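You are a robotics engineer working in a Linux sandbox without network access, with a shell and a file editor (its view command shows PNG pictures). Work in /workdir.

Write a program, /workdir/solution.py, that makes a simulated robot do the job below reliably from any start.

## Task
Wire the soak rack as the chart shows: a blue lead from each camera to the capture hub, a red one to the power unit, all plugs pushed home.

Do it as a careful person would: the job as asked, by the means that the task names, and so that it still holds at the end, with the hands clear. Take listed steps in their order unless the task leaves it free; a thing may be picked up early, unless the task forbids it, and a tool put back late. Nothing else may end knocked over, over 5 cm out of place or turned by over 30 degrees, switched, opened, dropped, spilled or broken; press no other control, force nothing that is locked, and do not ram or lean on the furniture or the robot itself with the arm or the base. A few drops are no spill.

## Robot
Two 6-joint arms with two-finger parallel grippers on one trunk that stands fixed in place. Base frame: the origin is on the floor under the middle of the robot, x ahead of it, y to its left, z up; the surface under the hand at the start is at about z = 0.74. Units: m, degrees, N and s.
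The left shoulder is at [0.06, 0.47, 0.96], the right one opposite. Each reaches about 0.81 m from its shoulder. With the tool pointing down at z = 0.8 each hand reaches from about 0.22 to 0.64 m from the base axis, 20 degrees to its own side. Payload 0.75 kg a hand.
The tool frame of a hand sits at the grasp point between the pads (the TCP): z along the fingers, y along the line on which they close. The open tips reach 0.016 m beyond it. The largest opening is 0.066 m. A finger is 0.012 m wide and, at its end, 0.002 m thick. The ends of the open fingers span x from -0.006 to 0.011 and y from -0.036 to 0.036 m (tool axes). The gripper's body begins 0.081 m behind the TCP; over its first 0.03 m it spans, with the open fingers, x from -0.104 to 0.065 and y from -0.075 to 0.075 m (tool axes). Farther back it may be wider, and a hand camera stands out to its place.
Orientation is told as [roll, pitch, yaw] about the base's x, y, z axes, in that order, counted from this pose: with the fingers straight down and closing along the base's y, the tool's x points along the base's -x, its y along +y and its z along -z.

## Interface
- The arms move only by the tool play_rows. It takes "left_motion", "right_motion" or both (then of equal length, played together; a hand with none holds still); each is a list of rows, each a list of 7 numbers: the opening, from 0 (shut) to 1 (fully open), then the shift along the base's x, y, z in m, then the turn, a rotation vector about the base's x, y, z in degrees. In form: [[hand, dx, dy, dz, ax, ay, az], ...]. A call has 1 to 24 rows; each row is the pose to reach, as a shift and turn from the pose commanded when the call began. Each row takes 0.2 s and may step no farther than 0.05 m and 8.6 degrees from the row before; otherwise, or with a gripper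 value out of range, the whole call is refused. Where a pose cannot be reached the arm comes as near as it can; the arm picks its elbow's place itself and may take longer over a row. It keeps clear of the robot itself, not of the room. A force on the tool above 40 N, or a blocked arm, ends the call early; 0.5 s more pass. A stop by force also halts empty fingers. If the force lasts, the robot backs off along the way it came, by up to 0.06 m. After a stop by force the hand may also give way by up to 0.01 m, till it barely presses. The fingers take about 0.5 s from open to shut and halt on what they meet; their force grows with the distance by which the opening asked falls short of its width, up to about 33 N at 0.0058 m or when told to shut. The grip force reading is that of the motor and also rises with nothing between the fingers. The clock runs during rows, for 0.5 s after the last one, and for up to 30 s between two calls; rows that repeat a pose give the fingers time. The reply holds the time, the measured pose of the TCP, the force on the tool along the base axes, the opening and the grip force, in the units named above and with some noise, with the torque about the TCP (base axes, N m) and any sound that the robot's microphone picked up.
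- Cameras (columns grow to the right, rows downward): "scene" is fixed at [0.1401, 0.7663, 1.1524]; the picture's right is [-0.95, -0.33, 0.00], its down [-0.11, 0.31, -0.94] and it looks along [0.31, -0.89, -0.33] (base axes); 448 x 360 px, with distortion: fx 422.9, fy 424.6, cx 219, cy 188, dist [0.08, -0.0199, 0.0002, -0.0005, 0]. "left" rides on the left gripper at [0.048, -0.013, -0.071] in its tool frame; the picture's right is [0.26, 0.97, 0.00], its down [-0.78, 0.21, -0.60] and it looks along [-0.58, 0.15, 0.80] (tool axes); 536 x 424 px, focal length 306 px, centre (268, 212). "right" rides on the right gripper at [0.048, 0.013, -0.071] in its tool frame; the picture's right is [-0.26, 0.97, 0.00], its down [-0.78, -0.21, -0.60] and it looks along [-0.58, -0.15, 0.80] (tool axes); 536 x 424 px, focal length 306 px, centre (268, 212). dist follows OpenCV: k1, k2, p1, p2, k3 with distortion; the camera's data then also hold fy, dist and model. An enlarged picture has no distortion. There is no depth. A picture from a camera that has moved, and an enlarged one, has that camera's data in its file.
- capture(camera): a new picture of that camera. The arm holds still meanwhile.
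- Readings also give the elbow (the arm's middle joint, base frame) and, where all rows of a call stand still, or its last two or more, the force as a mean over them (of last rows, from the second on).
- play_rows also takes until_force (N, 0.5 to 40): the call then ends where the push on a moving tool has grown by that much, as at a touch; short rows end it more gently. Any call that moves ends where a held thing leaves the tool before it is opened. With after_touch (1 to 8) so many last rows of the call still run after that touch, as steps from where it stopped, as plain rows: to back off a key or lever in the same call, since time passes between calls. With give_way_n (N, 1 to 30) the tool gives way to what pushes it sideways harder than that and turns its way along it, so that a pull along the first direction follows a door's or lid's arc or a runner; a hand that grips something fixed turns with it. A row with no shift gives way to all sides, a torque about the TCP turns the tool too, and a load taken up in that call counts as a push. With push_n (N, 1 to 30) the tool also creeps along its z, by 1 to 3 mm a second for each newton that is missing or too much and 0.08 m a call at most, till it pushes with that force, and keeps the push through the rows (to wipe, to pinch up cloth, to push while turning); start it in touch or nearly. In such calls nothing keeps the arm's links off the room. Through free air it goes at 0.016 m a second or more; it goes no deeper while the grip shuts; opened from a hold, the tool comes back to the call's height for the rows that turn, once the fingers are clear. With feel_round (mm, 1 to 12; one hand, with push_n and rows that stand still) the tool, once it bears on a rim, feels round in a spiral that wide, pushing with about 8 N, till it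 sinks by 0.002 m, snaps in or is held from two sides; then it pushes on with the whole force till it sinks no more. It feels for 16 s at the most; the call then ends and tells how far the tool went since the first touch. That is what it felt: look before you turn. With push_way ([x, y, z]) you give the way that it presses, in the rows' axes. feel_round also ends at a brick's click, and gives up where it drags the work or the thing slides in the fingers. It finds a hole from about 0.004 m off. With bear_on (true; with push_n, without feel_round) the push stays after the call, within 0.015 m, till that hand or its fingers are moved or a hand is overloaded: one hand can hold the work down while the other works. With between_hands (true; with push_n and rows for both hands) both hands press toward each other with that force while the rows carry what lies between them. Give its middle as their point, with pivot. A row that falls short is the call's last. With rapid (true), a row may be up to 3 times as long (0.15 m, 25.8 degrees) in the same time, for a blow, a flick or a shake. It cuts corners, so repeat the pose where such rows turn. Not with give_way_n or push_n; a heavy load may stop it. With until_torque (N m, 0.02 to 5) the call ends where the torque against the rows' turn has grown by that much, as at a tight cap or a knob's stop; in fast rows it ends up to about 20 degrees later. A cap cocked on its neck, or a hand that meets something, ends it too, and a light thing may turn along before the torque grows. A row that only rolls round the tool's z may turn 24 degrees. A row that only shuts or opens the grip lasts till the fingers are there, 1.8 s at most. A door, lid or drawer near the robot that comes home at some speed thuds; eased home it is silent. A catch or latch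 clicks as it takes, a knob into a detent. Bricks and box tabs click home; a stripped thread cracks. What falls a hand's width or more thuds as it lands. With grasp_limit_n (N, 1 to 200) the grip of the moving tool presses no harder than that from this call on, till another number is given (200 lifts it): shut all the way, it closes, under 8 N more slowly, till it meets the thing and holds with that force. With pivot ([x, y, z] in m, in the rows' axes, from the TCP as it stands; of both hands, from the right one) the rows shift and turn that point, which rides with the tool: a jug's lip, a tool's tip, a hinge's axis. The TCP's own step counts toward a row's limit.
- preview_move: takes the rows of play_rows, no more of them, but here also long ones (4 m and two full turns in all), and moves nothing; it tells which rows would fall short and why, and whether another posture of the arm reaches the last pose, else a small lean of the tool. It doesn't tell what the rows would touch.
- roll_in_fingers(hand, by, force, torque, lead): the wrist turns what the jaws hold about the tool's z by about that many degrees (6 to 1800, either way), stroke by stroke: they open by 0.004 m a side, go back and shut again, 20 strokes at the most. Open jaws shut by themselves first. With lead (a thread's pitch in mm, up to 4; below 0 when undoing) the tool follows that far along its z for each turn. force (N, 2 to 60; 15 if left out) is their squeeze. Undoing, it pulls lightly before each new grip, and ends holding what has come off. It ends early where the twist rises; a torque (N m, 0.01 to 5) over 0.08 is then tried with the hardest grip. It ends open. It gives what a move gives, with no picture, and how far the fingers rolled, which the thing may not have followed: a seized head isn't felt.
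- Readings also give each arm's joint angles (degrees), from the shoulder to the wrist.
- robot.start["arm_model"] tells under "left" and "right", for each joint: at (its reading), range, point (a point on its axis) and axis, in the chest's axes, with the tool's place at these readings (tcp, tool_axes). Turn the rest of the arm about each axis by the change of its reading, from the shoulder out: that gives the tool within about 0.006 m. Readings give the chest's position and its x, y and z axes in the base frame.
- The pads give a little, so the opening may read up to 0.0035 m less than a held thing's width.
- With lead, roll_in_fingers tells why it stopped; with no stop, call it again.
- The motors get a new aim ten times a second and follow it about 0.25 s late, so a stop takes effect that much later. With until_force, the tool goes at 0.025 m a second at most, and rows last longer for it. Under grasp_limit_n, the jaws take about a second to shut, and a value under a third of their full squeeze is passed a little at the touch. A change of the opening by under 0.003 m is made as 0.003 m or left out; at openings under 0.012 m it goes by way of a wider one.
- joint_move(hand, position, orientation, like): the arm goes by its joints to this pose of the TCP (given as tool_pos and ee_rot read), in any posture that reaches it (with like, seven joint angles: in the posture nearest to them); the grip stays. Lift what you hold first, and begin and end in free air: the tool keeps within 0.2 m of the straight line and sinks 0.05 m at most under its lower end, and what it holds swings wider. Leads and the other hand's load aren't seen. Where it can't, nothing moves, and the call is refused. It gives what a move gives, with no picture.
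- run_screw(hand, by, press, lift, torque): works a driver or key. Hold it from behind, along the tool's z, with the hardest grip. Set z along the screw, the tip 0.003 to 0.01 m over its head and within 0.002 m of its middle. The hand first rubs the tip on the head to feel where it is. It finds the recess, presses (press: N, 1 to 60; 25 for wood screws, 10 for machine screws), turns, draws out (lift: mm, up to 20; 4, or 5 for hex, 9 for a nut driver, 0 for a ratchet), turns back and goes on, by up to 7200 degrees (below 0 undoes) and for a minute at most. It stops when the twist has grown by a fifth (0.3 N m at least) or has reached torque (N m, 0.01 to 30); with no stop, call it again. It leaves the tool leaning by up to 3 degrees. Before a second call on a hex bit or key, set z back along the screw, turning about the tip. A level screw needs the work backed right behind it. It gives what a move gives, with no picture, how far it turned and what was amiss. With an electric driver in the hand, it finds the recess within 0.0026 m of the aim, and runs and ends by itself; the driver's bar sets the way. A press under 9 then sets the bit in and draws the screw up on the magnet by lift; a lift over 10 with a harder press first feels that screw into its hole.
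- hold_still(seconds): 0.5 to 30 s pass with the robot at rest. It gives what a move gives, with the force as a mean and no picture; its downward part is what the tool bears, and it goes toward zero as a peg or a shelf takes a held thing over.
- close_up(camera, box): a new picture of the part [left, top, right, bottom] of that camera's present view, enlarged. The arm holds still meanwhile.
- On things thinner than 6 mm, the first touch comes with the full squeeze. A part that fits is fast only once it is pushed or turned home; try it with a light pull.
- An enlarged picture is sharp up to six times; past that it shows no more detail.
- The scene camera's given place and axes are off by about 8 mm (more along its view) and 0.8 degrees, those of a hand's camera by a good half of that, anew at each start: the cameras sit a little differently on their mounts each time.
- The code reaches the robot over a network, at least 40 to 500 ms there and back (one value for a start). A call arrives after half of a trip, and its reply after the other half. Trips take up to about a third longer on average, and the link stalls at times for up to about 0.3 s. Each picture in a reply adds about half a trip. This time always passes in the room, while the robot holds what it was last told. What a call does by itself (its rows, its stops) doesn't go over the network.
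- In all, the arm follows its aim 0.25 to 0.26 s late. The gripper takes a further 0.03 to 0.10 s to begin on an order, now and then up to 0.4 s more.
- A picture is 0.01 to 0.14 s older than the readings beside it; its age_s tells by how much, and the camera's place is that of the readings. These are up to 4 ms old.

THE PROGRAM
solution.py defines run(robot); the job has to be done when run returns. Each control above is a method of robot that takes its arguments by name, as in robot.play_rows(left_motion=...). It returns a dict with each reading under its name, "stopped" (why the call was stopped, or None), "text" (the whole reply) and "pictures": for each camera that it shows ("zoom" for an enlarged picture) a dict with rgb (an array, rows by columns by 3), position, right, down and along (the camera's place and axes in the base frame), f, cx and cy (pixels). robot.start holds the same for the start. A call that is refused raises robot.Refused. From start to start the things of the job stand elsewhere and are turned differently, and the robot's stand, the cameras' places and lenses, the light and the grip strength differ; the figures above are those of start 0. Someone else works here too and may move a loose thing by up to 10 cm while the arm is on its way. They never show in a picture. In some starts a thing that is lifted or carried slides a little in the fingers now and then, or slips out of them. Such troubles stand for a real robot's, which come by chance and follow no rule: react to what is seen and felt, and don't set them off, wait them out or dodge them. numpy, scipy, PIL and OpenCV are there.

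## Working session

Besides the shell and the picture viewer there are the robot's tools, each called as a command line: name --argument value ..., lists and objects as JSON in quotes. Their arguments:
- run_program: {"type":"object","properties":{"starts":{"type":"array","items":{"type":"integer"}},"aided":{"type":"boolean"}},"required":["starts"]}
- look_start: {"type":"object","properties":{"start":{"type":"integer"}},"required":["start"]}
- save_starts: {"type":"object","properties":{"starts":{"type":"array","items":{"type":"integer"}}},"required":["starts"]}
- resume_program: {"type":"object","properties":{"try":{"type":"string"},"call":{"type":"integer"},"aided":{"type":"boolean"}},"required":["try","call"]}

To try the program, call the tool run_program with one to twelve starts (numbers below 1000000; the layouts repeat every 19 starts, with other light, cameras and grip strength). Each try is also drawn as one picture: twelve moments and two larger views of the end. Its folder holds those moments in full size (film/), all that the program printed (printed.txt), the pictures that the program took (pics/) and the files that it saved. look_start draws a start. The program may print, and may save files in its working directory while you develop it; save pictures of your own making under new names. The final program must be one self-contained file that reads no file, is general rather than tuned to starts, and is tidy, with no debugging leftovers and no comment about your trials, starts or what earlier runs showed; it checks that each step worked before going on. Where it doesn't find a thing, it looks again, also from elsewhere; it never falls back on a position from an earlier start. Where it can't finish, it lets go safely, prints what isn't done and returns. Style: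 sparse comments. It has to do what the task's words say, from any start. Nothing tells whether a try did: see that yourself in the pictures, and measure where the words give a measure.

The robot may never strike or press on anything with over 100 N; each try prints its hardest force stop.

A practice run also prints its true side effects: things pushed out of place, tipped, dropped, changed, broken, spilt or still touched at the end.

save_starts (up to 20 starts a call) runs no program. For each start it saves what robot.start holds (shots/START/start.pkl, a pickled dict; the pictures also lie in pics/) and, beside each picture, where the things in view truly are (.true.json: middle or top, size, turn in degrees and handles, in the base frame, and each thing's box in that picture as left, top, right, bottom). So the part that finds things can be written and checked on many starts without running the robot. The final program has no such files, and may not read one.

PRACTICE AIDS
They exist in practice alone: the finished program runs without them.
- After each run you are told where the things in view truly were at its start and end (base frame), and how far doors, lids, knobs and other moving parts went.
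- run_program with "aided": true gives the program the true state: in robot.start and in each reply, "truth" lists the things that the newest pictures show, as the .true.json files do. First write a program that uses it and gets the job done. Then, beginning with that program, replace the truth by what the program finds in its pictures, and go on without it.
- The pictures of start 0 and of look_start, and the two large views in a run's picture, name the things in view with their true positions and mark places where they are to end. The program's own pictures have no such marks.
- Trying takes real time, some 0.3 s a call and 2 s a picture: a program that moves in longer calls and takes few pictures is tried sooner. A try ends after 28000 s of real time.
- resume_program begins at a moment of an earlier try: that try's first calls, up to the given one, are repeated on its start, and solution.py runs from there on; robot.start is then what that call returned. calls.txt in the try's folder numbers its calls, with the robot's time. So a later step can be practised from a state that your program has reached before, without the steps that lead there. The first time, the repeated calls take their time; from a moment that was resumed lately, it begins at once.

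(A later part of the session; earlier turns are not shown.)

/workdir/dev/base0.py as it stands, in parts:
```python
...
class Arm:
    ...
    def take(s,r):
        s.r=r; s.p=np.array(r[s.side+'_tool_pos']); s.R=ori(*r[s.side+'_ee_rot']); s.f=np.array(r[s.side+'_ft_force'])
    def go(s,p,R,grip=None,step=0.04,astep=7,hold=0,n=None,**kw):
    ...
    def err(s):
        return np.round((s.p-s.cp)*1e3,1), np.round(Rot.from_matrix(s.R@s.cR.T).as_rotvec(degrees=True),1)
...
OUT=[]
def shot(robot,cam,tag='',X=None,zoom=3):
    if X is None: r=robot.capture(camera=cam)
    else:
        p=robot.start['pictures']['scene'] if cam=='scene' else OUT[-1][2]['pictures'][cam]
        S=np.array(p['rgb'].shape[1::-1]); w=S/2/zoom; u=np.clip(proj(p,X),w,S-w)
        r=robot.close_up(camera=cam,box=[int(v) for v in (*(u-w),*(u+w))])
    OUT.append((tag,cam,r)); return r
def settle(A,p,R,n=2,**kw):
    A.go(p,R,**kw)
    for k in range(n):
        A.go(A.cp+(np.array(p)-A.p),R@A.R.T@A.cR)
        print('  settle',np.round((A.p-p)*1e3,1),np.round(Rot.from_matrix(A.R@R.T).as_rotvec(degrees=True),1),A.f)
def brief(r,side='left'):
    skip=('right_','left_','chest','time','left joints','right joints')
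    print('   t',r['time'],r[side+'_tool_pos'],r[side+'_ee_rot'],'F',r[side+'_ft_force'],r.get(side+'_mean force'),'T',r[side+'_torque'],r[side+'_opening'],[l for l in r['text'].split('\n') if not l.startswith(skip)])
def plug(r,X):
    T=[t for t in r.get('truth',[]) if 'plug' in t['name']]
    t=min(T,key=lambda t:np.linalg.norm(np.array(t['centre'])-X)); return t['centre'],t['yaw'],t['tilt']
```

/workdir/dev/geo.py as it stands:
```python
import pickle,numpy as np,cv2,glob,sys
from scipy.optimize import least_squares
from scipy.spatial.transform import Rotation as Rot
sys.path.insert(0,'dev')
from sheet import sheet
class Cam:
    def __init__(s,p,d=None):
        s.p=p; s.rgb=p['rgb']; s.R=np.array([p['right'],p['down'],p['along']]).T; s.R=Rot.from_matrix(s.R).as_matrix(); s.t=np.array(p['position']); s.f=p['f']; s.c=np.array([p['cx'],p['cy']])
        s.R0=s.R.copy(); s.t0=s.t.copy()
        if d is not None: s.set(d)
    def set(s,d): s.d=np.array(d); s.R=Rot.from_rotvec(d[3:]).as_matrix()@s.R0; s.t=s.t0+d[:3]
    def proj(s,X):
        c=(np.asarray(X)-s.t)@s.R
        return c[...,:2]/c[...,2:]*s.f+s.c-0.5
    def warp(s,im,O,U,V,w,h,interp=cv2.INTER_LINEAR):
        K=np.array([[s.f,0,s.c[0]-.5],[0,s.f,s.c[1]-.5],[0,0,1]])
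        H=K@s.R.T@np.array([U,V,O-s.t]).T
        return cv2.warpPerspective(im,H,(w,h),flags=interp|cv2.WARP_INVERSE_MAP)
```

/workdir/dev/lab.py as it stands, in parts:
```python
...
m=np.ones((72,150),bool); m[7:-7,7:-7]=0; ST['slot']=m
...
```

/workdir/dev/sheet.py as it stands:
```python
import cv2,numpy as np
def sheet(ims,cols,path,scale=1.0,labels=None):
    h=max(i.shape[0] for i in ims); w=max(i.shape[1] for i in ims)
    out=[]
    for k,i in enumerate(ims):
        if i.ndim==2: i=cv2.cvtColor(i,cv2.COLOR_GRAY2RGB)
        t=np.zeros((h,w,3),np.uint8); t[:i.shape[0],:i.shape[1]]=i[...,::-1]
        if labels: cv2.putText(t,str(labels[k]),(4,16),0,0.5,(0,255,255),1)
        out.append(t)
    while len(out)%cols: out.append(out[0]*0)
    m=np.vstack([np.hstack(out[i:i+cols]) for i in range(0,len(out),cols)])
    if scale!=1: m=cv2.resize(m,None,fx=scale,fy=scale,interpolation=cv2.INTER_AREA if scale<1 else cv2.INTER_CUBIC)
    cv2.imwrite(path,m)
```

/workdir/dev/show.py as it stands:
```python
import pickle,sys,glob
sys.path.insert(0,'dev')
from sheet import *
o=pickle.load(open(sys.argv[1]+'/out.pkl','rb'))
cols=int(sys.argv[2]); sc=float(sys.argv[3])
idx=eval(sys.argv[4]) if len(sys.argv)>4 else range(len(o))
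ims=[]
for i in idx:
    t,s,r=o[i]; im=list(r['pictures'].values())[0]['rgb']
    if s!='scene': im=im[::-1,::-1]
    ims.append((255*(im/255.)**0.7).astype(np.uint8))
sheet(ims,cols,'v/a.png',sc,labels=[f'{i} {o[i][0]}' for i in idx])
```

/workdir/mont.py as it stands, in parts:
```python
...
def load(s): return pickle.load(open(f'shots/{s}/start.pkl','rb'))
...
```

```bash
cd /workdir; cat > dev/kin0.py <<'E'
from lab import *
ALL,H,L,POSE=pickle.load(open('dev/all2.pkl','rb'))
R0=np.diag([-1.,1,-1])
def ori(r,p,y): return Rot.from_euler('xyz',[r,p,y],degrees=True).as_matrix()@R0
def chain(m,q):
    R=np.eye(3);t=np.zeros(3);A=[];P=[]
    for k in (0,1,3,4,5,6):
        a=np.array(m['axis'][k]);a/=np.linalg.norm(a);p=np.array(m['point'][k])
        A.append(R@a);P.append(R@p+t+[0,0,.96])
        Q=Rot.from_rotvec(a*np.radians(q[k]-m['at'][k])).as_matrix()
        t=R@(p-Q@p)+t;R=R@Q
    return np.array(A),np.array(P),R@np.array(m['tcp'])+t+[0,0,.96]
SC=0.9866
if __name__=='__main__':
  for s in POSE:
    st=pickle.load(open(f'shots/{s}/start.pkl','rb'))
    for side in('left','right'):
        D=[a for a in ALL if a['start']==s and a['side']==side and a['tag']!='z' and len(a['obs'])>=9]
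        rows=[]
        for a in D:
            c=Cam(a['pic'],a['d']); O=np.r_[POSE[s][1][:2],.77]
            tt=O+(c.t-O)*SC
            A,P,tcp=chain(st['arm_model'][side],a['r'][side+'_joint angles'])
            rows.append((A,P,c.t0,c.R0,tt-c.t0,a['d'][3:],tcp-a['r'][side+'_tool_pos'],tcp))
        def design(row,sag):
            A,P,t,R=row[:4]; tcp=row[7]
            J=np.vstack([np.cross(A,t-P).T,A.T])
            M=np.zeros((6,6));M[:3,:3]=R;M[3:,3:]=R
            B=np.zeros((6,3));B[:3]=np.eye(3)
            cols=[J,M,B]
            if sag:
                mid=[(P[1]+P[2])/2,(P[2]+P[4])/2,(P[4]+tcp)/2]; ms=[.8,.7,.8]
                tau=np.array([sum(m*np.cross(c-P[k],[0,0,-9.8])@A[k] for m,c in list(zip(ms,mid))[(0,0,1,2,2,2)[k]:]) for k in range(6)])
                cols.append(J[:,1:5]*tau[1:5])
            return np.hstack(cols)
        for sag in(0,1):
            W=np.array([1/.0003]*3+[1/.002]*3)
            X=np.vstack([design(r,sag)*W[:,None] for r in rows]);y=np.concatenate([np.r_[r[4],r[5]]*W for r in rows])
            pri=np.r_[[.05]*6,[.004]*3,[.01]*3,[.01]*3,[.02]*(4*sag)]
            th=np.linalg.solve(X.T@X+np.diag(pri**-2),X.T@y)
            e=((y-X@th).reshape(-1,6)/W)*[1e3,1e3,1e3,57.3,57.3,57.3]
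            print(s,side,len(D),'rms',np.round(np.sqrt((e**2).mean(0)),2),'dq',np.round(np.degrees(th[:6]),1),'mount',np.round(th[6:9]*1e3,1),np.round(np.degrees(th[9:12]),1),'base',np.round(th[12:15]*1e3,1),np.round(np.degrees(th[15:]),2))
        print('   fk err',np.round(np.abs([r[6] for r in rows]).max(0)*1e3,1))
        if s==0: print(np.round(e,2))
E
python3 dev/kin0.py
```

```text
Traceback (most recent call last):
  File "/workdir/dev/kin0.py", line 23, in <module>
    A,P,tcp=chain(st['arm_model'][side],a['r'][side+'_joint angles'])
                                        ~~~~~~^^^^^^^^^^^^^^^^^^^^^^
KeyError: 'left_joint angles'
```

```bash
cd /workdir; python3 - <<'E'
import re
s=open('dev/kin0.py').read()
s=s.replace("return np.array(A),np.array(P),R@np.array(m['tcp'])+t+[0,0,.96]","""return np.array(A),np.array(P),R@np.array(m['tcp'])+t+[0,0,.96],R@np.array(m['tool_axes']).T
def ik(m,p,R):
    q=np.array(m['at'],float); _,_,p0,Ra=chain(m,q); w=Rot.from_matrix(R@Ra.T).as_rotvec()
    for f in list(np.linspace(.1,1,10))+[1]*5:
        A,P,t,Q=chain(m,q); J=np.vstack([np.cross(A,t-P).T,A.T])
        e=np.r_[p0+(p-p0)*f-t,Rot.from_matrix(Rot.from_rotvec(w*f).as_matrix()@Ra@Q.T).as_rotvec()]
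        q[[0,1,3,4,5,6]]+=np.degrees(np.linalg.solve(J.T@J+1e-6*np.eye(6),J.T@e))
    return q
def mount(st,side):
    c=Cam(st['pictures'][side]); m=st['arm_model'][side]; R=ori(*st[side+'_ee_rot']); return R.T@c.R0,R.T@(c.t0-st[side+'_tool_pos'])
""")
s=s.replace("A,P,tcp=chain(st['arm_model'][side],a['r'][side+'_joint angles'])","Rm,tm=mount(st,side); Rt=c.R0@Rm.T; pt=c.t0-Rt@tm; q=ik(st['arm_model'][side],pt,Rt); A,P,tcp,_=chain(st['arm_model'][side],q)")
s=s.replace("tcp-a['r'][side+'_tool_pos']","tcp-pt")
s+="""
  for side in('left','right'):
    M=[mount(pickle.load(open(f'shots/{s}/start.pkl','rb')),side) for s in range(19)]
    print(np.round(Rot.from_matrix([m[0] for m in M]).mean().as_matrix().T,4),np.mean([m[1] for m in M],0),np.std([m[1] for m in M],0))
"""
open('dev/kin0.py','w').write(s)
E
python3 dev/kin0.py
```

```text
0 left 15 rms [0.46 0.44 0.56 0.11 0.16 0.06] dq [-0.7 -0.2 -0.6  0.1  0.6  4. ] mount [-2.3 -0.5  1.6] [ 0.6  0.1 -0.1] base [-4.2 -3.4 -8.1] []
0 left 15 rms [0.44 0.4  0.55 0.09 0.17 0.08] dq [-0.8  0.1 -0.9  0.   0.7  3.9] mount [-2.5 -0.9  1.6] [ 0.5 -0.  -0.1] base [-4.5 -3.5 -6.7] [-0.03  0.09  0.6  -0.61]
   fk err [0. 0. 0.]
[[ 0.9  -0.07  1.19 -0.06  0.32  0.08]
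 [-0.33  0.04 -0.59 -0.08 -0.08  0.03]
 [-0.13 -0.06 -0.78  0.09 -0.14 -0.02]
 [-0.5  -0.4   0.25 -0.02 -0.26  0.02]
 [-0.11 -0.03  0.61 -0.06 -0.05  0.12]
 [ 0.97  0.35 -0.26  0.04  0.18  0.05]
 [-0.19  0.16  0.3   0.03  0.04 -0.09]
 [ 0.37  0.96  0.27 -0.25  0.05 -0.14]
 [-0.23 -0.24 -0.39  0.03 -0.07 -0.  ]
 [ 0.27  0.13 -0.04  0.09  0.08 -0.13]
 [-0.19  0.19  0.82 -0.09  0.38  0.09]
 [ 0.09  0.44 -0.4   0.02 -0.11 -0.05]
 [-0.13 -0.37 -0.36  0.04  0.06  0.01]
 [-0.68 -0.28 -0.58  0.07 -0.1   0.03]
 [-0.11 -0.81 -0.06  0.11  0.    0.06]]
0 right 14 rms [0.36 0.42 0.45 0.11 0.12 0.06] dq [-0.7  0.1  0.1  3.6 -0.6  4.3] mount [ 3.4 -1.8 -2.3] [-0.2 -0.2 -0. ] base [ 5.  -3.5  1.8] []
0 right 14 rms [0.37 0.44 0.45 0.09 0.1  0.06] dq [-0.6  0.1  0.1  3.6 -0.7  4.3] mount [ 3.3 -2.  -2.1] [-0.2 -0.2 -0. ] base [ 5.1 -3.5  2. ] [ 0.01 -0.    0.02  0.45]
   fk err [0. 0. 0.]
[[-0.34 -0.21  0.12  0.03  0.1   0.06]
 [ 0.22  0.17  0.04  0.04  0.03  0.01]
 [-0.22  0.44  0.07  0.   -0.07 -0.08]
 [-0.62 -0.23 -1.   -0.1  -0.14  0.02]
 [-0.1  -0.42 -0.5  -0.16 -0.01 -0.  ]
 [ 0.34  0.84  0.31 -0.09  0.05 -0.06]
 [ 0.04 -1.11 -0.44  0.19 -0.09  0.1 ]
 [-0.74  0.09  0.38 -0.03 -0.07 -0.01]
 [-0.02 -0.22 -0.09 -0.    0.02  0.02]
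 [ 0.05 -0.06 -0.35  0.06 -0.11 -0.02]
 [ 0.47 -0.01  0.71  0.01  0.15  0.03]
 [ 0.12  0.07  0.34  0.1   0.05 -0.01]
 [ 0.64  0.14  0.56 -0.02  0.14 -0.03]
 [ 0.17  0.49 -0.14 -0.08 -0.17 -0.13]]
1 left 12 rms [0.52 0.48 0.3  0.12 0.14 0.06] dq [ 1.6 -0.   0.5 -0.7  2.1  0.4] mount [-2.3  0.  -6.6] [-0.2  0.1  0.1] base [18.6  3.5  0.9] []
1 left 12 rms [0.52 0.38 0.24 0.07 0.1  0.09] dq [ 1.7 -0.5  0.7 -0.7  2.   0.5] mount [-1.9 -0.1 -6.1] [-0.1  0.2  0.2] base [19.1  3.4  0.4] [ 0.04 -0.07 -0.17  1.13]
   fk err [0. 0. 0.]
1 right 12 rms [0.24 0.48 0.29 0.1  0.12 0.08] dq [-0.6 -0.1 -0.  -2.3 -1.  -0.6] mount [-1.2 -0.7 11.2] [0.4 0.1 0.1] base [-12.2   6.2  -4.8] []
1 right 12 rms [0.25 0.46 0.28 0.09 0.11 0.08] dq [-0.6 -0.6  0.2 -2.4 -1.  -0.5] mount [-1.2 -0.3 10.8] [0.5 0.1 0. ] base [-11.7   6.4  -6.4] [ 0.04 -0.04 -0.21 -0.33]
   fk err [0. 0. 0.]
4 left 11 rms [ 1.98 19.62  1.45  0.84  0.32  0.28] dq [ 3.4 -0.6  4.  -1.1 -0.5  2.7] mount [ 0.1 -5.6  6.6] [-2.9 -0.3 -0.3] base [28.4 13.4 19.2] []
4 left 11 rms [ 2.21 19.3   1.73  0.6   0.41  0.26] dq [ 4.5 -5.6 13.6 -1.5  0.2  3.6] mount [ 0.4 -5.4  7.8] [-1.9  0.2 -0.1] base [32.5 17.8  8.6] [ 0.6  -3.2  -1.4   3.96]
   fk err [0. 0. 0.]
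4 right 8 rms [0.13 0.21 0.26 0.05 0.06 0.07] dq [-1.2 -0.6  0.6  1.1  0.7 -2.5] mount [ 0.1 -3.2  5.4] [ 0.1 -0.  -0.2] base [-0.2 12.  -3.7] []
4 right 8 rms [0.13 0.2  0.2  0.05 0.05 0.07] dq [-1.2 -1.2  0.8  1.1  0.7 -2.6] mount [ 0.1 -3.1  5. ] [ 0.2 -0.1 -0.2] base [ 0.3 12.4 -4.7] [ 0.07 -0.02 -0.15 -0.25]
   fk err [0. 0. 0.]
14 left 11 rms [0.33 0.48 0.35 0.1  0.09 0.06] dq [-0.3 -0.2 -0.1 -1.8  0.3  0.4] mount [-1.9  1.3  2.6] [ 0.3 -0.1 -0. ] base [-4.8 -4.8 -4.5] []
14 left 11 rms [0.33 0.41 0.34 0.11 0.1  0.06] dq [-0.4 -0.2 -0.5 -1.7  0.3  0.4] mount [-1.9  1.4  2.4] [ 0.3 -0.1 -0. ] base [-4.6 -5.2 -4.6] [-0.01  0.15  0.11 -0.12]
   fk err [0. 0. 0.]
14 right 12 rms [1.13 0.56 0.87 0.16 0.31 0.07] dq [ 0.3 -0.3  0.4  2.9 -2.   1.4] mount [2.2 3.1 2. ] [-0.3  0.   0. ] base [  3.8 -10.    0.7] []
14 right 12 rms [0.99 0.32 0.71 0.15 0.34 0.1 ] dq [ 0.3 -0.3 -0.4  3.  -2.2  1.4] mount [1.6 2.7 2.4] [-0.3 -0.1 -0. ] base [ 4.1 -9.5  1.7] [ 0.01  0.29 -0.18  1.39]
   fk err [0. 0. 0.]
[[ 2.557e-01  9.668e-01 -2.000e-04]
 [-7.757e-01  2.051e-01 -5.968e-01]
 [-5.769e-01  1.528e-01  8.024e-01]] [ 0.04810955 -0.0126645  -0.07074656] [0.00068207 0.00079225 0.00010622]
[[-2.564e-01  9.666e-01  1.000e-04]
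 [-7.757e-01 -2.057e-01 -5.967e-01]
 [-5.767e-01 -1.530e-01  8.025e-01]] [ 0.04798595  0.0127149  -0.07128465] [0.00064224 0.00070433 0.00018142]
```

```bash
cd /workdir; cat > dev/e4.py <<'E'
def run(robot):
    L=Arm(robot,'left'); L.grip=0
    r=shot(robot,'scene'); robot.start['pictures']=r['pictures']; print(plug(r,L.p))
    X=np.array([0.53,0.205,0.77])
    R=L.R.copy()
    y,z=0.2042,0.7872
    settle(L,[0.489,y,z],R,n=3)
    for k in range(22):
        r=L.go(L.cp+[0.002,0.8*(y-L.p[1]),0.8*(z-L.p[2])],L.cR); brief(r); print(plug(r,L.p),L.err()[0])
        if k%4==1: r=shot(robot,'scene',X=X,zoom=6)
        if r['stopped']: break
    r=shot(robot,'scene',X=X,zoom=6)
    pickle.dump(OUT,open('out.pkl','wb'))
E
cat dev/base0.py dev/e4.py > solution.py
```

```text
(no output)
```

resume_program --try "runs/005_start0" --call 19 --aided true

```text
start 0: the program ran to its end; ended at 59 s after 34 calls; force stops 0; side effects: soak lead1 a is still touched; picture: runs/007_start0/film.png
truly, at the start (base frame, m): data lead middle [0.278, 0.262, 0.742]; data plug middle [0.39, 0.294, 0.745], turned -85.0 degrees; data plug middle [0.393, 0.246, 0.745], turned -86.0 degrees; data lead middle [0.304, 0.198, 0.743]; data plug middle [0.42, 0.201, 0.745], turned -100.0 degrees; data plug middle [0.412, 0.154, 0.745], turned -101.0 degrees; data lead middle [0.298, 0.092, 0.742]; data plug middle [0.414, 0.105, 0.745], turned -96.0 degrees; data plug middle [0.409, 0.057, 0.745], turned -96.0 degrees; data lead middle [0.352, -0.014, 0.742]; data plug middle [0.464, 0.018, 0.745], turned -86.0 degrees; data plug middle [0.467, -0.03, 0.745], turned -86.0 degrees; power lead middle [0.311, -0.1, 0.742]; power plug middle [0.426, -0.081, 0.746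], turned -92.0 degrees; power plug middle [0.424, -0.128, 0.746], turned -92.0 degrees; power lead middle [0.289, -0.199, 0.742]
truly, at the end (base frame, m): data lead middle [0.278, 0.263, 0.742]; data plug middle [0.39, 0.294, 0.745], turned -85.0 degrees; data plug middle [0.393, 0.246, 0.745], turned -87.0 degrees; data lead middle [0.369, 0.224, 0.751]; data plug middle [0.51, 0.202, 0.772], turned -89.0 degrees; data plug middle [0.412, 0.154, 0.745], turned -99.0 degrees; data lead middle [0.298, 0.092, 0.742]; data plug middle [0.414, 0.105, 0.745], turned -96.0 degrees; data plug middle [0.409, 0.057, 0.745], turned -96.0 degrees; data lead middle [0.352, -0.014, 0.742]; data plug middle [0.464, 0.018, 0.745], turned -86.0 degrees; data plug middle [0.467, -0.03, 0.745], turned -86.0 degrees; power lead middle [0.311, -0.1, 0.742]; power plug middle [0.426, -0.081, 0.746], turned -92.0 degrees; power plug middle [0.424, -0.128, 0.746], turned -92.0 degrees; power lead middle [0.289, -0.199, 0.742]
9.4 -5.4 -4.4]
   t 38.6 [0.4953, 0.2022, 0.7856] [0.5, -29.7, -3.5] F [-16.5, 7.5, 5.9] None T [0.0, 0.0, -0.02] 0.0148 []
([0.51, 0.202, 0.772], -87.0, 90) [-11.4  -7.1  -5.7]
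   t 39.8 [0.4954, 0.2022, 0.7857] [0.7, -29.5, -3.9] F [-17.5, 8.2, 3.1] None T [-0.11, -0.05, -0.04] 0.0148 []
([0.51, 0.202, 0.772], -87.0, 90) [-13.3  -8.7  -6.9]
   t 41.0 [0.4955, 0.2022, 0.7857] [0.7, -29.3, -3.9] F [-20.3, 9.1, 5.5] None T [-0.1, -0.1, -0.04] 0.0148 []
([0.51, 0.202, 0.772], -87.0, 90) [-15.2 -10.3  -8.1]
   t 43.1 [0.4956, 0.2022, 0.7856] [0.8, -29.2, -4.2] F [-20.3, 6.8, 3.6] None T [-0.09, -0.07, -0.02] 0.0148 []
([0.51, 0.202, 0.772], -88.0, 90) [-17.1 -11.9  -9.4]
   t 44.3 [0.4956, 0.2023, 0.7856] [0.9, -29.0, -4.5] F [-22.9, 8.7, 4.7] None T [-0.11, -0.07, -0.03] 0.0148 []
([0.51, 0.202, 0.772], -88.0, 89) [-19.1 -13.4 -10.7]
   t 45.5 [0.4957, 0.2023, 0.7856] [1.0, -28.8, -4.8] F [-21.8, 7.0, 3.1] None T [-0.1, -0.06, -0.12] 0.0148 []
([0.51, 0.202, 0.772], -88.0, 89) [-21.  -14.9 -12. ]
   t 46.6 [0.4958, 0.2024, 0.7857] [1.0, -28.7, -4.9] F [-21.7, 7.2, 2.7] None T [-0.09, -0.03, -0.05] 0.0148 []
([0.51, 0.202, 0.772], -88.0, 89) [-22.9 -16.3 -13.1]
   t 48.6 [0.4958, 0.2024, 0.7857] [1.0, -28.5, -5.1] F [-23.3, 6.4, 2.1] None T [-0.08, -0.03, -0.07] 0.0148 []
([0.51, 0.202, 0.772], -88.0, 89) [-24.9 -17.7 -14.3]
   t 49.8 [0.4959, 0.2024, 0.7859] [1.1, -28.3, -5.4] F [-25.9, 6.5, 2.7] None T [0.04, 0.07, 0.0] 0.0148 []
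([0.51, 0.202, 0.772], -89.0, 89) [-26.8 -19.2 -15.3]
   t 51.0 [0.4959, 0.2024, 0.786] [1.1, -28.0, -5.5] F [-26.0, 7.1, 0.8] None T [-0.09, 0.09, -0.07] 0.0148 []
([0.51, 0.202, 0.772], -89.0, 89) [-28.8 -20.6 -16.3]
   t 52.3 [0.496, 0.2025, 0.7861] [1.1, -27.9, -5.6] F [-28.6, 8.3, 2.1] None T [-0.05, 0.09, -0.04] 0.0148 []
([0.51, 0.202, 0.772], -89.0, 89) [-30.7 -22.  -17.1]
   t 54.1 [0.4961, 0.2025, 0.7861] [1.2, -27.8, -5.7] F [-30.0, 7.0, 2.4] None T [-0.08, 0.04, -0.02] 0.0148 []
([0.51, 0.202, 0.772], -89.0, 88) [-32.6 -23.3 -18. ]
   t 55.3 [0.4962, 0.2025, 0.7863] [1.1, -27.5, -5.8] F [-33.1, 11.1, 2.6] None T [-0.08, 0.16, -0.06] 0.0148 []
([0.51, 0.202, 0.772], -89.0, 88) [-34.5 -24.7 -18.7]
   t 56.4 [0.4963, 0.2024, 0.7864] [1.1, -27.3, -5.7] F [-36.1, 12.8, 4.7] None T [-0.02, 0.16, -0.02] 0.0148 []
([0.51, 0.202, 0.772], -89.0, 88) [-36.4 -26.1 -19.3]
   t 57.6 [0.4962, 0.202, 0.7863] [1.2, -27.2, -5.7] F [-37.2, 12.3, 3.5] None T [0.0, 0.17, 0.04] 0.0148 []
([0.51, 0.202, 0.772], -89.0, 88) [-38.5 -28.  -20.1]
```

```bash
cd /workdir; python3 dev/show.py runs/007_start0 3 1 "range(1,len(o))"
```

```text
(no output)
```

View /workdir/v/a.png

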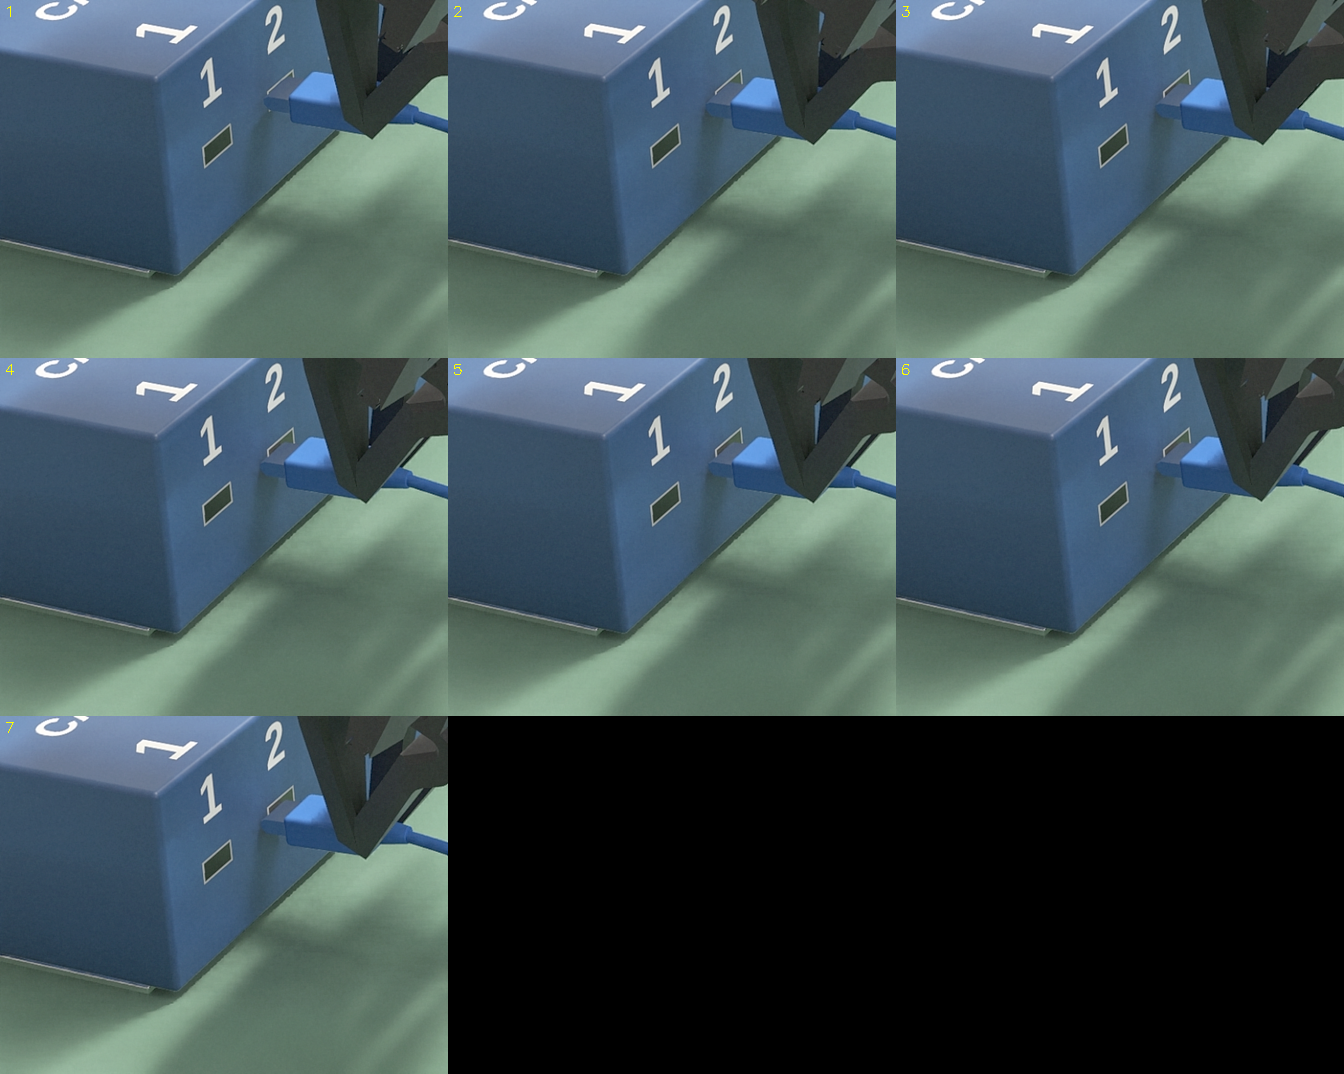

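```bash
cd /workdir; head -20 runs/007_start0/printed.txt | cut -c1-150; cat > dev/e4.py <<'E'
def run(robot):
    L=Arm(robot,'left'); L.grip=0
    r=shot(robot,'scene'); robot.start['pictures']=r['pictures']; print(plug(r,L.p))
    X=np.array([0.53,0.205,0.77])
    R=L.R.copy()
    y,z=0.2025,0.7875
    settle(L,[0.489,y,z],R,n=2)
    r=L.go(L.cp+[0.004,0.8*(y-L.p[1]),0.8*(z-L.p[2])],L.cR); brief(r); print(plug(r,L.p),L.err()[0])
    shot(robot,'scene',X=X,zoom=6)
    r=robot.play_rows(left_motion=[[0,0,0,0,0,0,0]]*4,push_n=20,feel_round=4,push_way=[1,0,0]); L.take(r); brief(r); print(plug(r,L.p))
    shot(robot,'scene',X=X,zoom=6)
    r=robot.hold_still(seconds=1); brief(r); print(plug(r,L.p))
    shot(robot,'scene',X=X,zoom=6)
    pickle.dump(OUT,open('out.pkl','wb'))
E
cat dev/base0.py dev/e4.py > solution.py
```

```text
([0.501, 0.205, 0.77], -87.0, 90)
  settle [ 0.2 -0.3 -0.8] [ 0.2  0.2 -0.2] [-3.1  2.   0.9]
  settle [ 0.7  0.  -0.7] [ 0.2  0.2 -0.2] [-0.3 -1.5 -0.8]
  settle [ 2.1  0.3 -0.1] [-0.2 -0.2  0.5] [ 3.6 -3.1 -2. ]
   t 28.9 [0.4913, 0.2043, 0.7873] [0.7, -30.3, -3.2] F [-0.6, -0.7, -0.9] None T [0.23, 0.02, 0.07] 0.0148 []
([0.506, 0.204, 0.774], -86.0, 91) [-1.4  0.2 -4.6]
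   t 30.1 [0.4921, 0.2032, 0.7884] [0.6, -30.3, -3.3] F [-6.9, 5.8, 1.6] None T [-0.01, -0.07, -0.16] 0.0148 []
([0.507, 0.203, 0.775], -87.0, 91) [-2.6 -0.8 -3.4]
   t 32.0 [0.4946, 0.2038, 0.7896] [0.5, -30.4, -3.2] F [-9.5, 6.7, 4.0] None T [0.07, -0.07, 0.01] 0.0148 []
([0.51, 0.204, 0.776], -87.0, 91) [-2.1 -1.  -1.2]
   t 33.2 [0.4947, 0.2034, 0.7874] [0.6, -30.3, -3.3] F [-9.0, 5.5, 5.4] None T [0.17, 0.11, 0.18] 0.0148 []
([0.51, 0.204, 0.774], -87.0, 91) [-4.  -1.7 -1.5]
   t 34.4 [0.4949, 0.2031, 0.7865] [0.6, -30.2, -3.3] F [-12.1, 7.7, 5.2] None T [0.14, -0.01, -0.01] 0.0148 []
([0.51, 0.203, 0.773], -87.0, 91) [-5.8 -2.6 -2.3]
   t 35.5 [0.495, 0.2028, 0.7862] [0.5, -30.1, -3.4] F [-14.8, 7.7, 4.5] None T [-0.02, -0.02, -0.07] 0.0148 []
([0.51, 0.203, 0.773], -87.0, 90) [-7.7 -3.8 -3.1]
   t 37.5 [0.4953, 0.2023, 0.7857] [0.5, -29.8, -3.4] F [-16.8, 9.5, 4.7] None T [-0.14, -0.04, -0.09] 0.0148 []
([0.51, 0.202, 0.772], -87.0, 90) [-9.4 -5.4 -4.4]
   t 38.6 [0.4953, 0.2022, 0.7856] [0.5, -29.7, -3.5] F [-16.5, 7.5, 5.9] None T [0.0, 0.0, -0.02] 0.0148 []
([0.51, 0.202, 0.772], -87.0, 90) [-11.4  -7.1  -5.7]
```

resume_program --try "runs/005_start0" --call 19 --aided true

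```text
start 0: the program ran to its end; ended at 37 s after 10 calls; force stops 1, the hardest at 40 N; side effects: soak lead1 a is still touched; picture: runs/008_start0/film.png
truly, at the start (base frame, m): data lead middle [0.278, 0.262, 0.742]; data plug middle [0.39, 0.294, 0.745], turned -85.0 degrees; data plug middle [0.393, 0.246, 0.745], turned -86.0 degrees; data lead middle [0.304, 0.198, 0.743]; data plug middle [0.42, 0.201, 0.745], turned -100.0 degrees; data plug middle [0.412, 0.154, 0.745], turned -101.0 degrees; data lead middle [0.298, 0.092, 0.742]; data plug middle [0.414, 0.105, 0.745], turned -96.0 degrees; data plug middle [0.409, 0.057, 0.745], turned -96.0 degrees; data lead middle [0.352, -0.014, 0.742]; data plug middle [0.464, 0.018, 0.745], turned -86.0 degrees; data plug middle [0.467, -0.03, 0.745], turned -86.0 degrees; power lead middle [0.311, -0.1, 0.742]; power plug middle [0.426, -0.081, 0.746], turned -92.0 degrees; power plug middle [0.424, -0.128, 0.746], turned -92.0 degrees; power lead middle [0.289, -0.199, 0.742]
truly, at the end (base frame, m): data lead middle [0.278, 0.263, 0.742]; data plug middle [0.39, 0.294, 0.745], turned -85.0 degrees; data plug middle [0.393, 0.246, 0.745], turned -87.0 degrees; data lead middle [0.374, 0.223, 0.749]; data plug middle [0.515, 0.196, 0.769], turned -87.0 degrees; data plug middle [0.412, 0.154, 0.745], turned -99.0 degrees; data lead middle [0.298, 0.092, 0.742]; data plug middle [0.414, 0.105, 0.745], turned -96.0 degrees; data plug middle [0.409, 0.057, 0.745], turned -96.0 degrees; data lead middle [0.352, -0.014, 0.742]; data plug middle [0.464, 0.018, 0.745], turned -86.0 degrees; data plug middle [0.467, -0.03, 0.745], turned -86.0 degrees; power lead middle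 [0.311, -0.1, 0.742]; power plug middle [0.426, -0.081, 0.746], turned -92.0 degrees; power plug middle [0.424, -0.128, 0.746], turned -92.0 degrees; power lead middle [0.289, -0.199, 0.742]
([0.501, 0.205, 0.77], -87.0, 90)
  settle [-0.3  0.4 -0.6] [0.3 0.3 0. ] [-7.1  6.2  1.6]
  settle [ 0.9 -1.3  0.2] [-0.  -0.1 -0.4] [-1.5 -0.2  1.6]
   t 27.7 [0.4919, 0.2031, 0.788] [1.1, -30.1, -4.3] F [-7.6, 5.3, 2.4] None T [0.16, 0.05, 0.05] 0.0148 []
([0.507, 0.203, 0.775], -87.0, 90) [-2.4  0.9 -1.6]
   t 33.6 [0.5022, 0.1958, 0.7805] [1.7, -27.6, -3.9] F [2.7, -2.8, 1.4] [-18.31, 8.22, 6.02] T [-0.07, 0.06, 0.06] 0.0148 ['the left tool went since the first touch: [0.0066, -0.003, -0.0059]', 'stops so far: 1, the hardest at 40 N', 'stopped in row 4 (left hand): the force on the tool passed its limit at 40 N (the readings are from after the stop); the commanded pose is now the measured one']
([0.515, 0.196, 0.769], -87.0, 99)
   t 36.2 [0.502, 0.1959, 0.7805] [1.8, -27.7, -4.0] F [1.9, -2.3, 1.8] [2.38, -2.79, 1.28] T [0.11, 0.16, 0.2] 0.0148 ['stops so far: 1, the hardest at 40 N']
([0.515, 0.196, 0.769], -87.0, 99)
```

```bash
cd /workdir; python3 dev/show.py runs/008_start0 3 1 "range(1,len(o))"
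```

```text
(no output)
```

View /workdir/v/a.png

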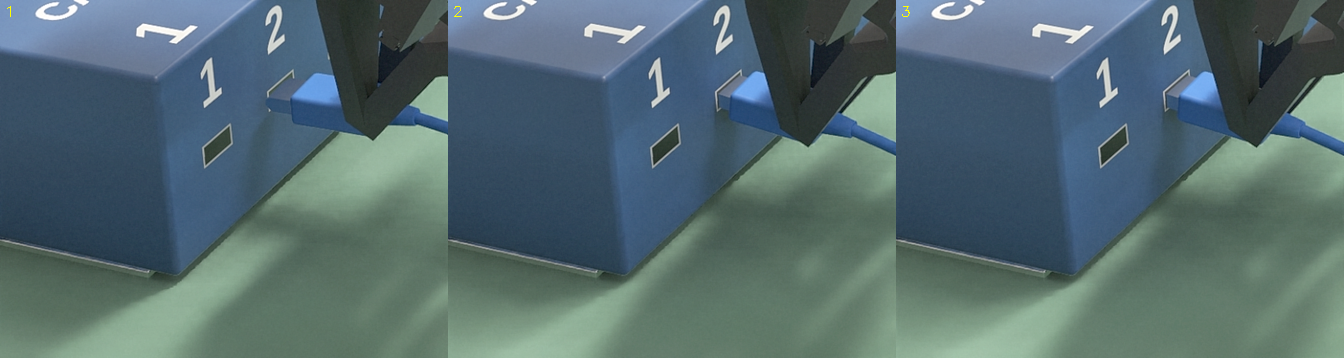

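```bash
cd /workdir; cat > dev/e5.py <<'E'
def run(robot):
    rng=np.random.default_rng(1)
    A={'left':Arm(robot,'left'),'right':Arm(robot,'right')}
    LOG=[]
    def log(a,tag): LOG.append((tag,a.side,a.cp.copy(),a.cR.copy(),{k:v for k,v in a.r.items() if k not in('pictures','text')}))
    A['right'].go([0.30,-0.40,1.0],ori(0,0,0))
    T=[t for t in robot.start['truth'] if 'plug' in t['name']]
    for side,sg in(('left',1),('right',-1)):
        a=A[side]
        for P in ([0.47,sg*0.20,0.83],[0.47,sg*0.02,0.83]):
            R=ori(0,-30,0); a.go(P,R,grip=0.4); log(a,'far')
            d=np.zeros(3); w=np.zeros(3)
            for k in range(16):
                sc=1 if k%4==0 else 0.25
                d=d*0.8+rng.normal(size=3)*0.008*sc; w=w*0.8+rng.normal(size=3)*1.5*sc
                a.go(P+d,Rot.from_rotvec(w,degrees=True).as_matrix()@R); log(a,'rnd')
                if k%4==0:
                    a.take(robot.hold_still(seconds=1)); log(a,'hold')
        a.go([0.49,sg*0.17,0.80],ori(0,-30,0),grip=0); log(a,'far')
        for k in range(17):
            a.go(a.cp+[0.004,sg*0.0015*(k>8),0.001*(k>8)],a.cR); log(a,'push')
            if abs(a.f[0])>26: break
        for k in range(5):
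            a.go(a.cp-[0.006,0,0],a.cR); log(a,'back')
        a.go([0.46,sg*0.17,0.83],ori(0,-30,0),grip=1)
        t=[t for t in T if t['name']==('data plug' if sg>0 else 'power plug')]
        c=np.array(sorted(t,key=lambda t:abs(t['centre'][1]-sg*.14))[0]['centre'])
        for (dx,dy,dz,pt,yw) in [(0,0,.06,-25,0),(0.02,0,.10,0,0),(0.04,0.0,.12,15,0),(0.0,0.03,.09,-10,-45),(0.0,-0.03,.09,-10,45),(0.01,sg*.02,.07,-20,-sg*70)]:
            a.go(c+[dx,dy,dz],ori(0,pt,yw),hold=2); log(a,'view'); shot(robot,side,'v'); shot(robot,side,'z',X=c,zoom=3)
        for g in (1,.6,.4,.2):
            a.go([0.40,sg*0.25,0.86],ori(0,10,0),grip=g,hold=3); log(a,'fing'); shot(robot,side,'f%.4f'%a.r[side+'_opening'])
        a.go([0.30,sg*0.40,1.0],ori(0,0,0),grip=1)
    pickle.dump(OUT,open('out.pkl','wb')); pickle.dump(LOG,open('log.pkl','wb'))
E
cat dev/base0.py dev/e5.py > solution.py
```

```text
(no output)
```

run_program --starts '[0,1,14]' --aided true

```text
start 0: the program ran to its end; ended at 248 s after 180 calls; force stops 0; side effects: none; picture: runs/009_start0/film.png
truly, at the start (base frame, m): data lead middle [0.278, 0.262, 0.742]; data plug middle [0.39, 0.294, 0.745], turned -85.0 degrees; data plug middle [0.393, 0.246, 0.745], turned -86.0 degrees; data lead middle [0.304, 0.198, 0.743]; data plug middle [0.42, 0.201, 0.745], turned -100.0 degrees; data plug middle [0.412, 0.154, 0.745], turned -101.0 degrees; data lead middle [0.298, 0.092, 0.742]; data plug middle [0.414, 0.105, 0.745], turned -96.0 degrees; data plug middle [0.409, 0.057, 0.745], turned -96.0 degrees; data lead middle [0.352, -0.014, 0.742]; data plug middle [0.464, 0.018, 0.745], turned -86.0 degrees; data plug middle [0.467, -0.03, 0.745], turned -86.0 degrees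; power lead middle [0.311, -0.1, 0.742]; power plug middle [0.426, -0.081, 0.746], turned -92.0 degrees; power plug middle [0.424, -0.128, 0.746], turned -92.0 degrees; power lead middle [0.289, -0.199, 0.742]
truly, at the end (base frame, m): data lead middle [0.278, 0.262, 0.742]; data plug middle [0.39, 0.294, 0.745], turned -85.0 degrees; data plug middle [0.393, 0.246, 0.745], turned -86.0 degrees; data lead middle [0.304, 0.198, 0.743]; data plug middle [0.42, 0.201, 0.745], turned -100.0 degrees; data plug middle [0.412, 0.154, 0.745], turned -101.0 degrees; data lead middle [0.298, 0.092, 0.742]; data plug middle [0.414, 0.105, 0.745], turned -96.0 degrees; data plug middle [0.409, 0.057, 0.745], turned -96.0 degrees; data lead middle [0.352, -0.014, 0.742]; data plug middle [0.464, 0.018, 0.745], turned -86.0 degrees; data plug middle [0.467, -0.03, 0.745], turned -86.0 degrees; power lead middle [0.311, -0.1, 0.742]; power plug middle [0.426, -0.081, 0.746], turned -92.0 degrees; power plug middle [0.424, -0.128, 0.746], turned -92.0 degrees; power lead middle [0.289, -0.199, 0.742]

start 1: the program ran to its end; ended at 168 s after 181 calls; force stops 0; side effects: none; picture: runs/009_start1/film.png
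truly, at the start (base frame, m): data lead middle [0.308, 0.276, 0.742]; data plug middle [0.397, 0.351, 0.745], turned -62.0 degrees; data plug middle [0.419, 0.308, 0.745], turned -62.0 degrees; data lead middle [0.307, 0.203, 0.744]; data plug middle [0.42, 0.239, 0.745], turned -80.0 degrees; data plug middle [0.42, 0.194, 0.745], turned -84.0 degrees; data lead middle [0.336, 0.153, 0.743]; data plug middle [0.453, 0.15, 0.745], turned -101.0 degrees; data plug middle [0.44, 0.103, 0.745], turned -104.0 degrees; data lead middle [0.345, 0.025, 0.742]; data plug middle [0.457, 0.055, 0.745], turned -87.0 degrees; data plug middle [0.46, 0.007, 0.745], turned -87.0 degrees; power lead middle [0.307, -0.053, 0.742]; power plug middle [0.422, -0.035, 0.746], turned -93.0 degrees; power plug middle [0.419, -0.083, 0.746], turned -93.0 degrees; power lead middle [0.366, -0.118, 0.742]
truly, at the end (base frame, m): data lead middle [0.308, 0.276, 0.742]; data plug middle [0.397, 0.351, 0.745], turned -62.0 degrees; data plug middle [0.419, 0.308, 0.745], turned -62.0 degrees; data lead middle [0.307, 0.203, 0.744]; data plug middle [0.42, 0.239, 0.745], turned -80.0 degrees; data plug middle [0.42, 0.194, 0.745], turned -84.0 degrees; data lead middle [0.336, 0.153, 0.743]; data plug middle [0.453, 0.15, 0.745], turned -101.0 degrees; data plug middle [0.44, 0.103, 0.745], turned -104.0 degrees; data lead middle [0.345, 0.025, 0.742]; data plug middle [0.457, 0.055, 0.745], turned -87.0 degrees; data plug middle [0.46, 0.007, 0.745], turned -87.0 degrees; power lead middle [0.307, -0.053, 0.742]; power plug middle [0.422, -0.035, 0.746], turned -93.0 degrees; power plug middle [0.419, -0.083, 0.746], turned -93.0 degrees; power lead middle [0.366, -0.118, 0.742]

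start 14: the program ran to its end; ended at 187 s after 180 calls; force stops 0; side effects: none; picture: runs/009_start14/film.png
truly, at the start (base frame, m): data lead middle [0.379, 0.209, 0.742]; data plug middle [0.492, 0.236, 0.745], turned -88.0 degrees; data plug middle [0.493, 0.188, 0.745], turned -88.0 degrees; data lead middle [0.31, 0.084, 0.742]; data plug middle [0.388, 0.167, 0.745], turned -67.0 degrees; data plug middle [0.42, 0.128, 0.745], turned -59.0 degrees; data lead middle [0.309, 0.056, 0.745]; data plug middle [0.427, 0.07, 0.745], turned -96.0 degrees; data plug middle [0.417, 0.022, 0.745], turned -93.0 degrees; data lead middle [0.335, -0.049, 0.742]; data plug middle [0.446, -0.014, 0.745], turned -84.0 degrees; data plug middle [0.45, -0.062, 0.745], turned -84.0 degrees; power lead middle [0.373, -0.123, 0.742]; power plug middle [0.488, -0.136, 0.746], turned -108.0 degrees; power plug middle [0.473, -0.182, 0.746], turned -108.0 degrees; power lead middle [0.263, -0.199, 0.742]
truly, at the end (base frame, m): data lead middle [0.379, 0.209, 0.742]; data plug middle [0.492, 0.236, 0.745], turned -88.0 degrees; data plug middle [0.493, 0.188, 0.745], turned -88.0 degrees; data lead middle [0.31, 0.084, 0.742]; data plug middle [0.388, 0.167, 0.745], turned -67.0 degrees; data plug middle [0.42, 0.128, 0.745], turned -59.0 degrees; data plug middle [0.427, 0.07, 0.745], turned -96.0 degrees; data plug middle [0.45, -0.062, 0.745], turned -84.0 degrees; power lead middle [0.373, -0.123, 0.742]; power plug middle [0.488, -0.136, 0.746], turned -108.0 degrees; power plug middle [0.473, -0.182, 0.746], turned -108.0 degrees; power lead middle [0.263, -0.199, 0.742]; power plug middle [0.374, -0.165, 0.746], turned -87.0 degrees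; power plug middle [0.38, -0.209, 0.746], turned -83.0 degrees; power lead middle [0.334, -0.306, 0.742]; power plug middle [0.447, -0.335, 0.746], turned -116.0 degrees
```

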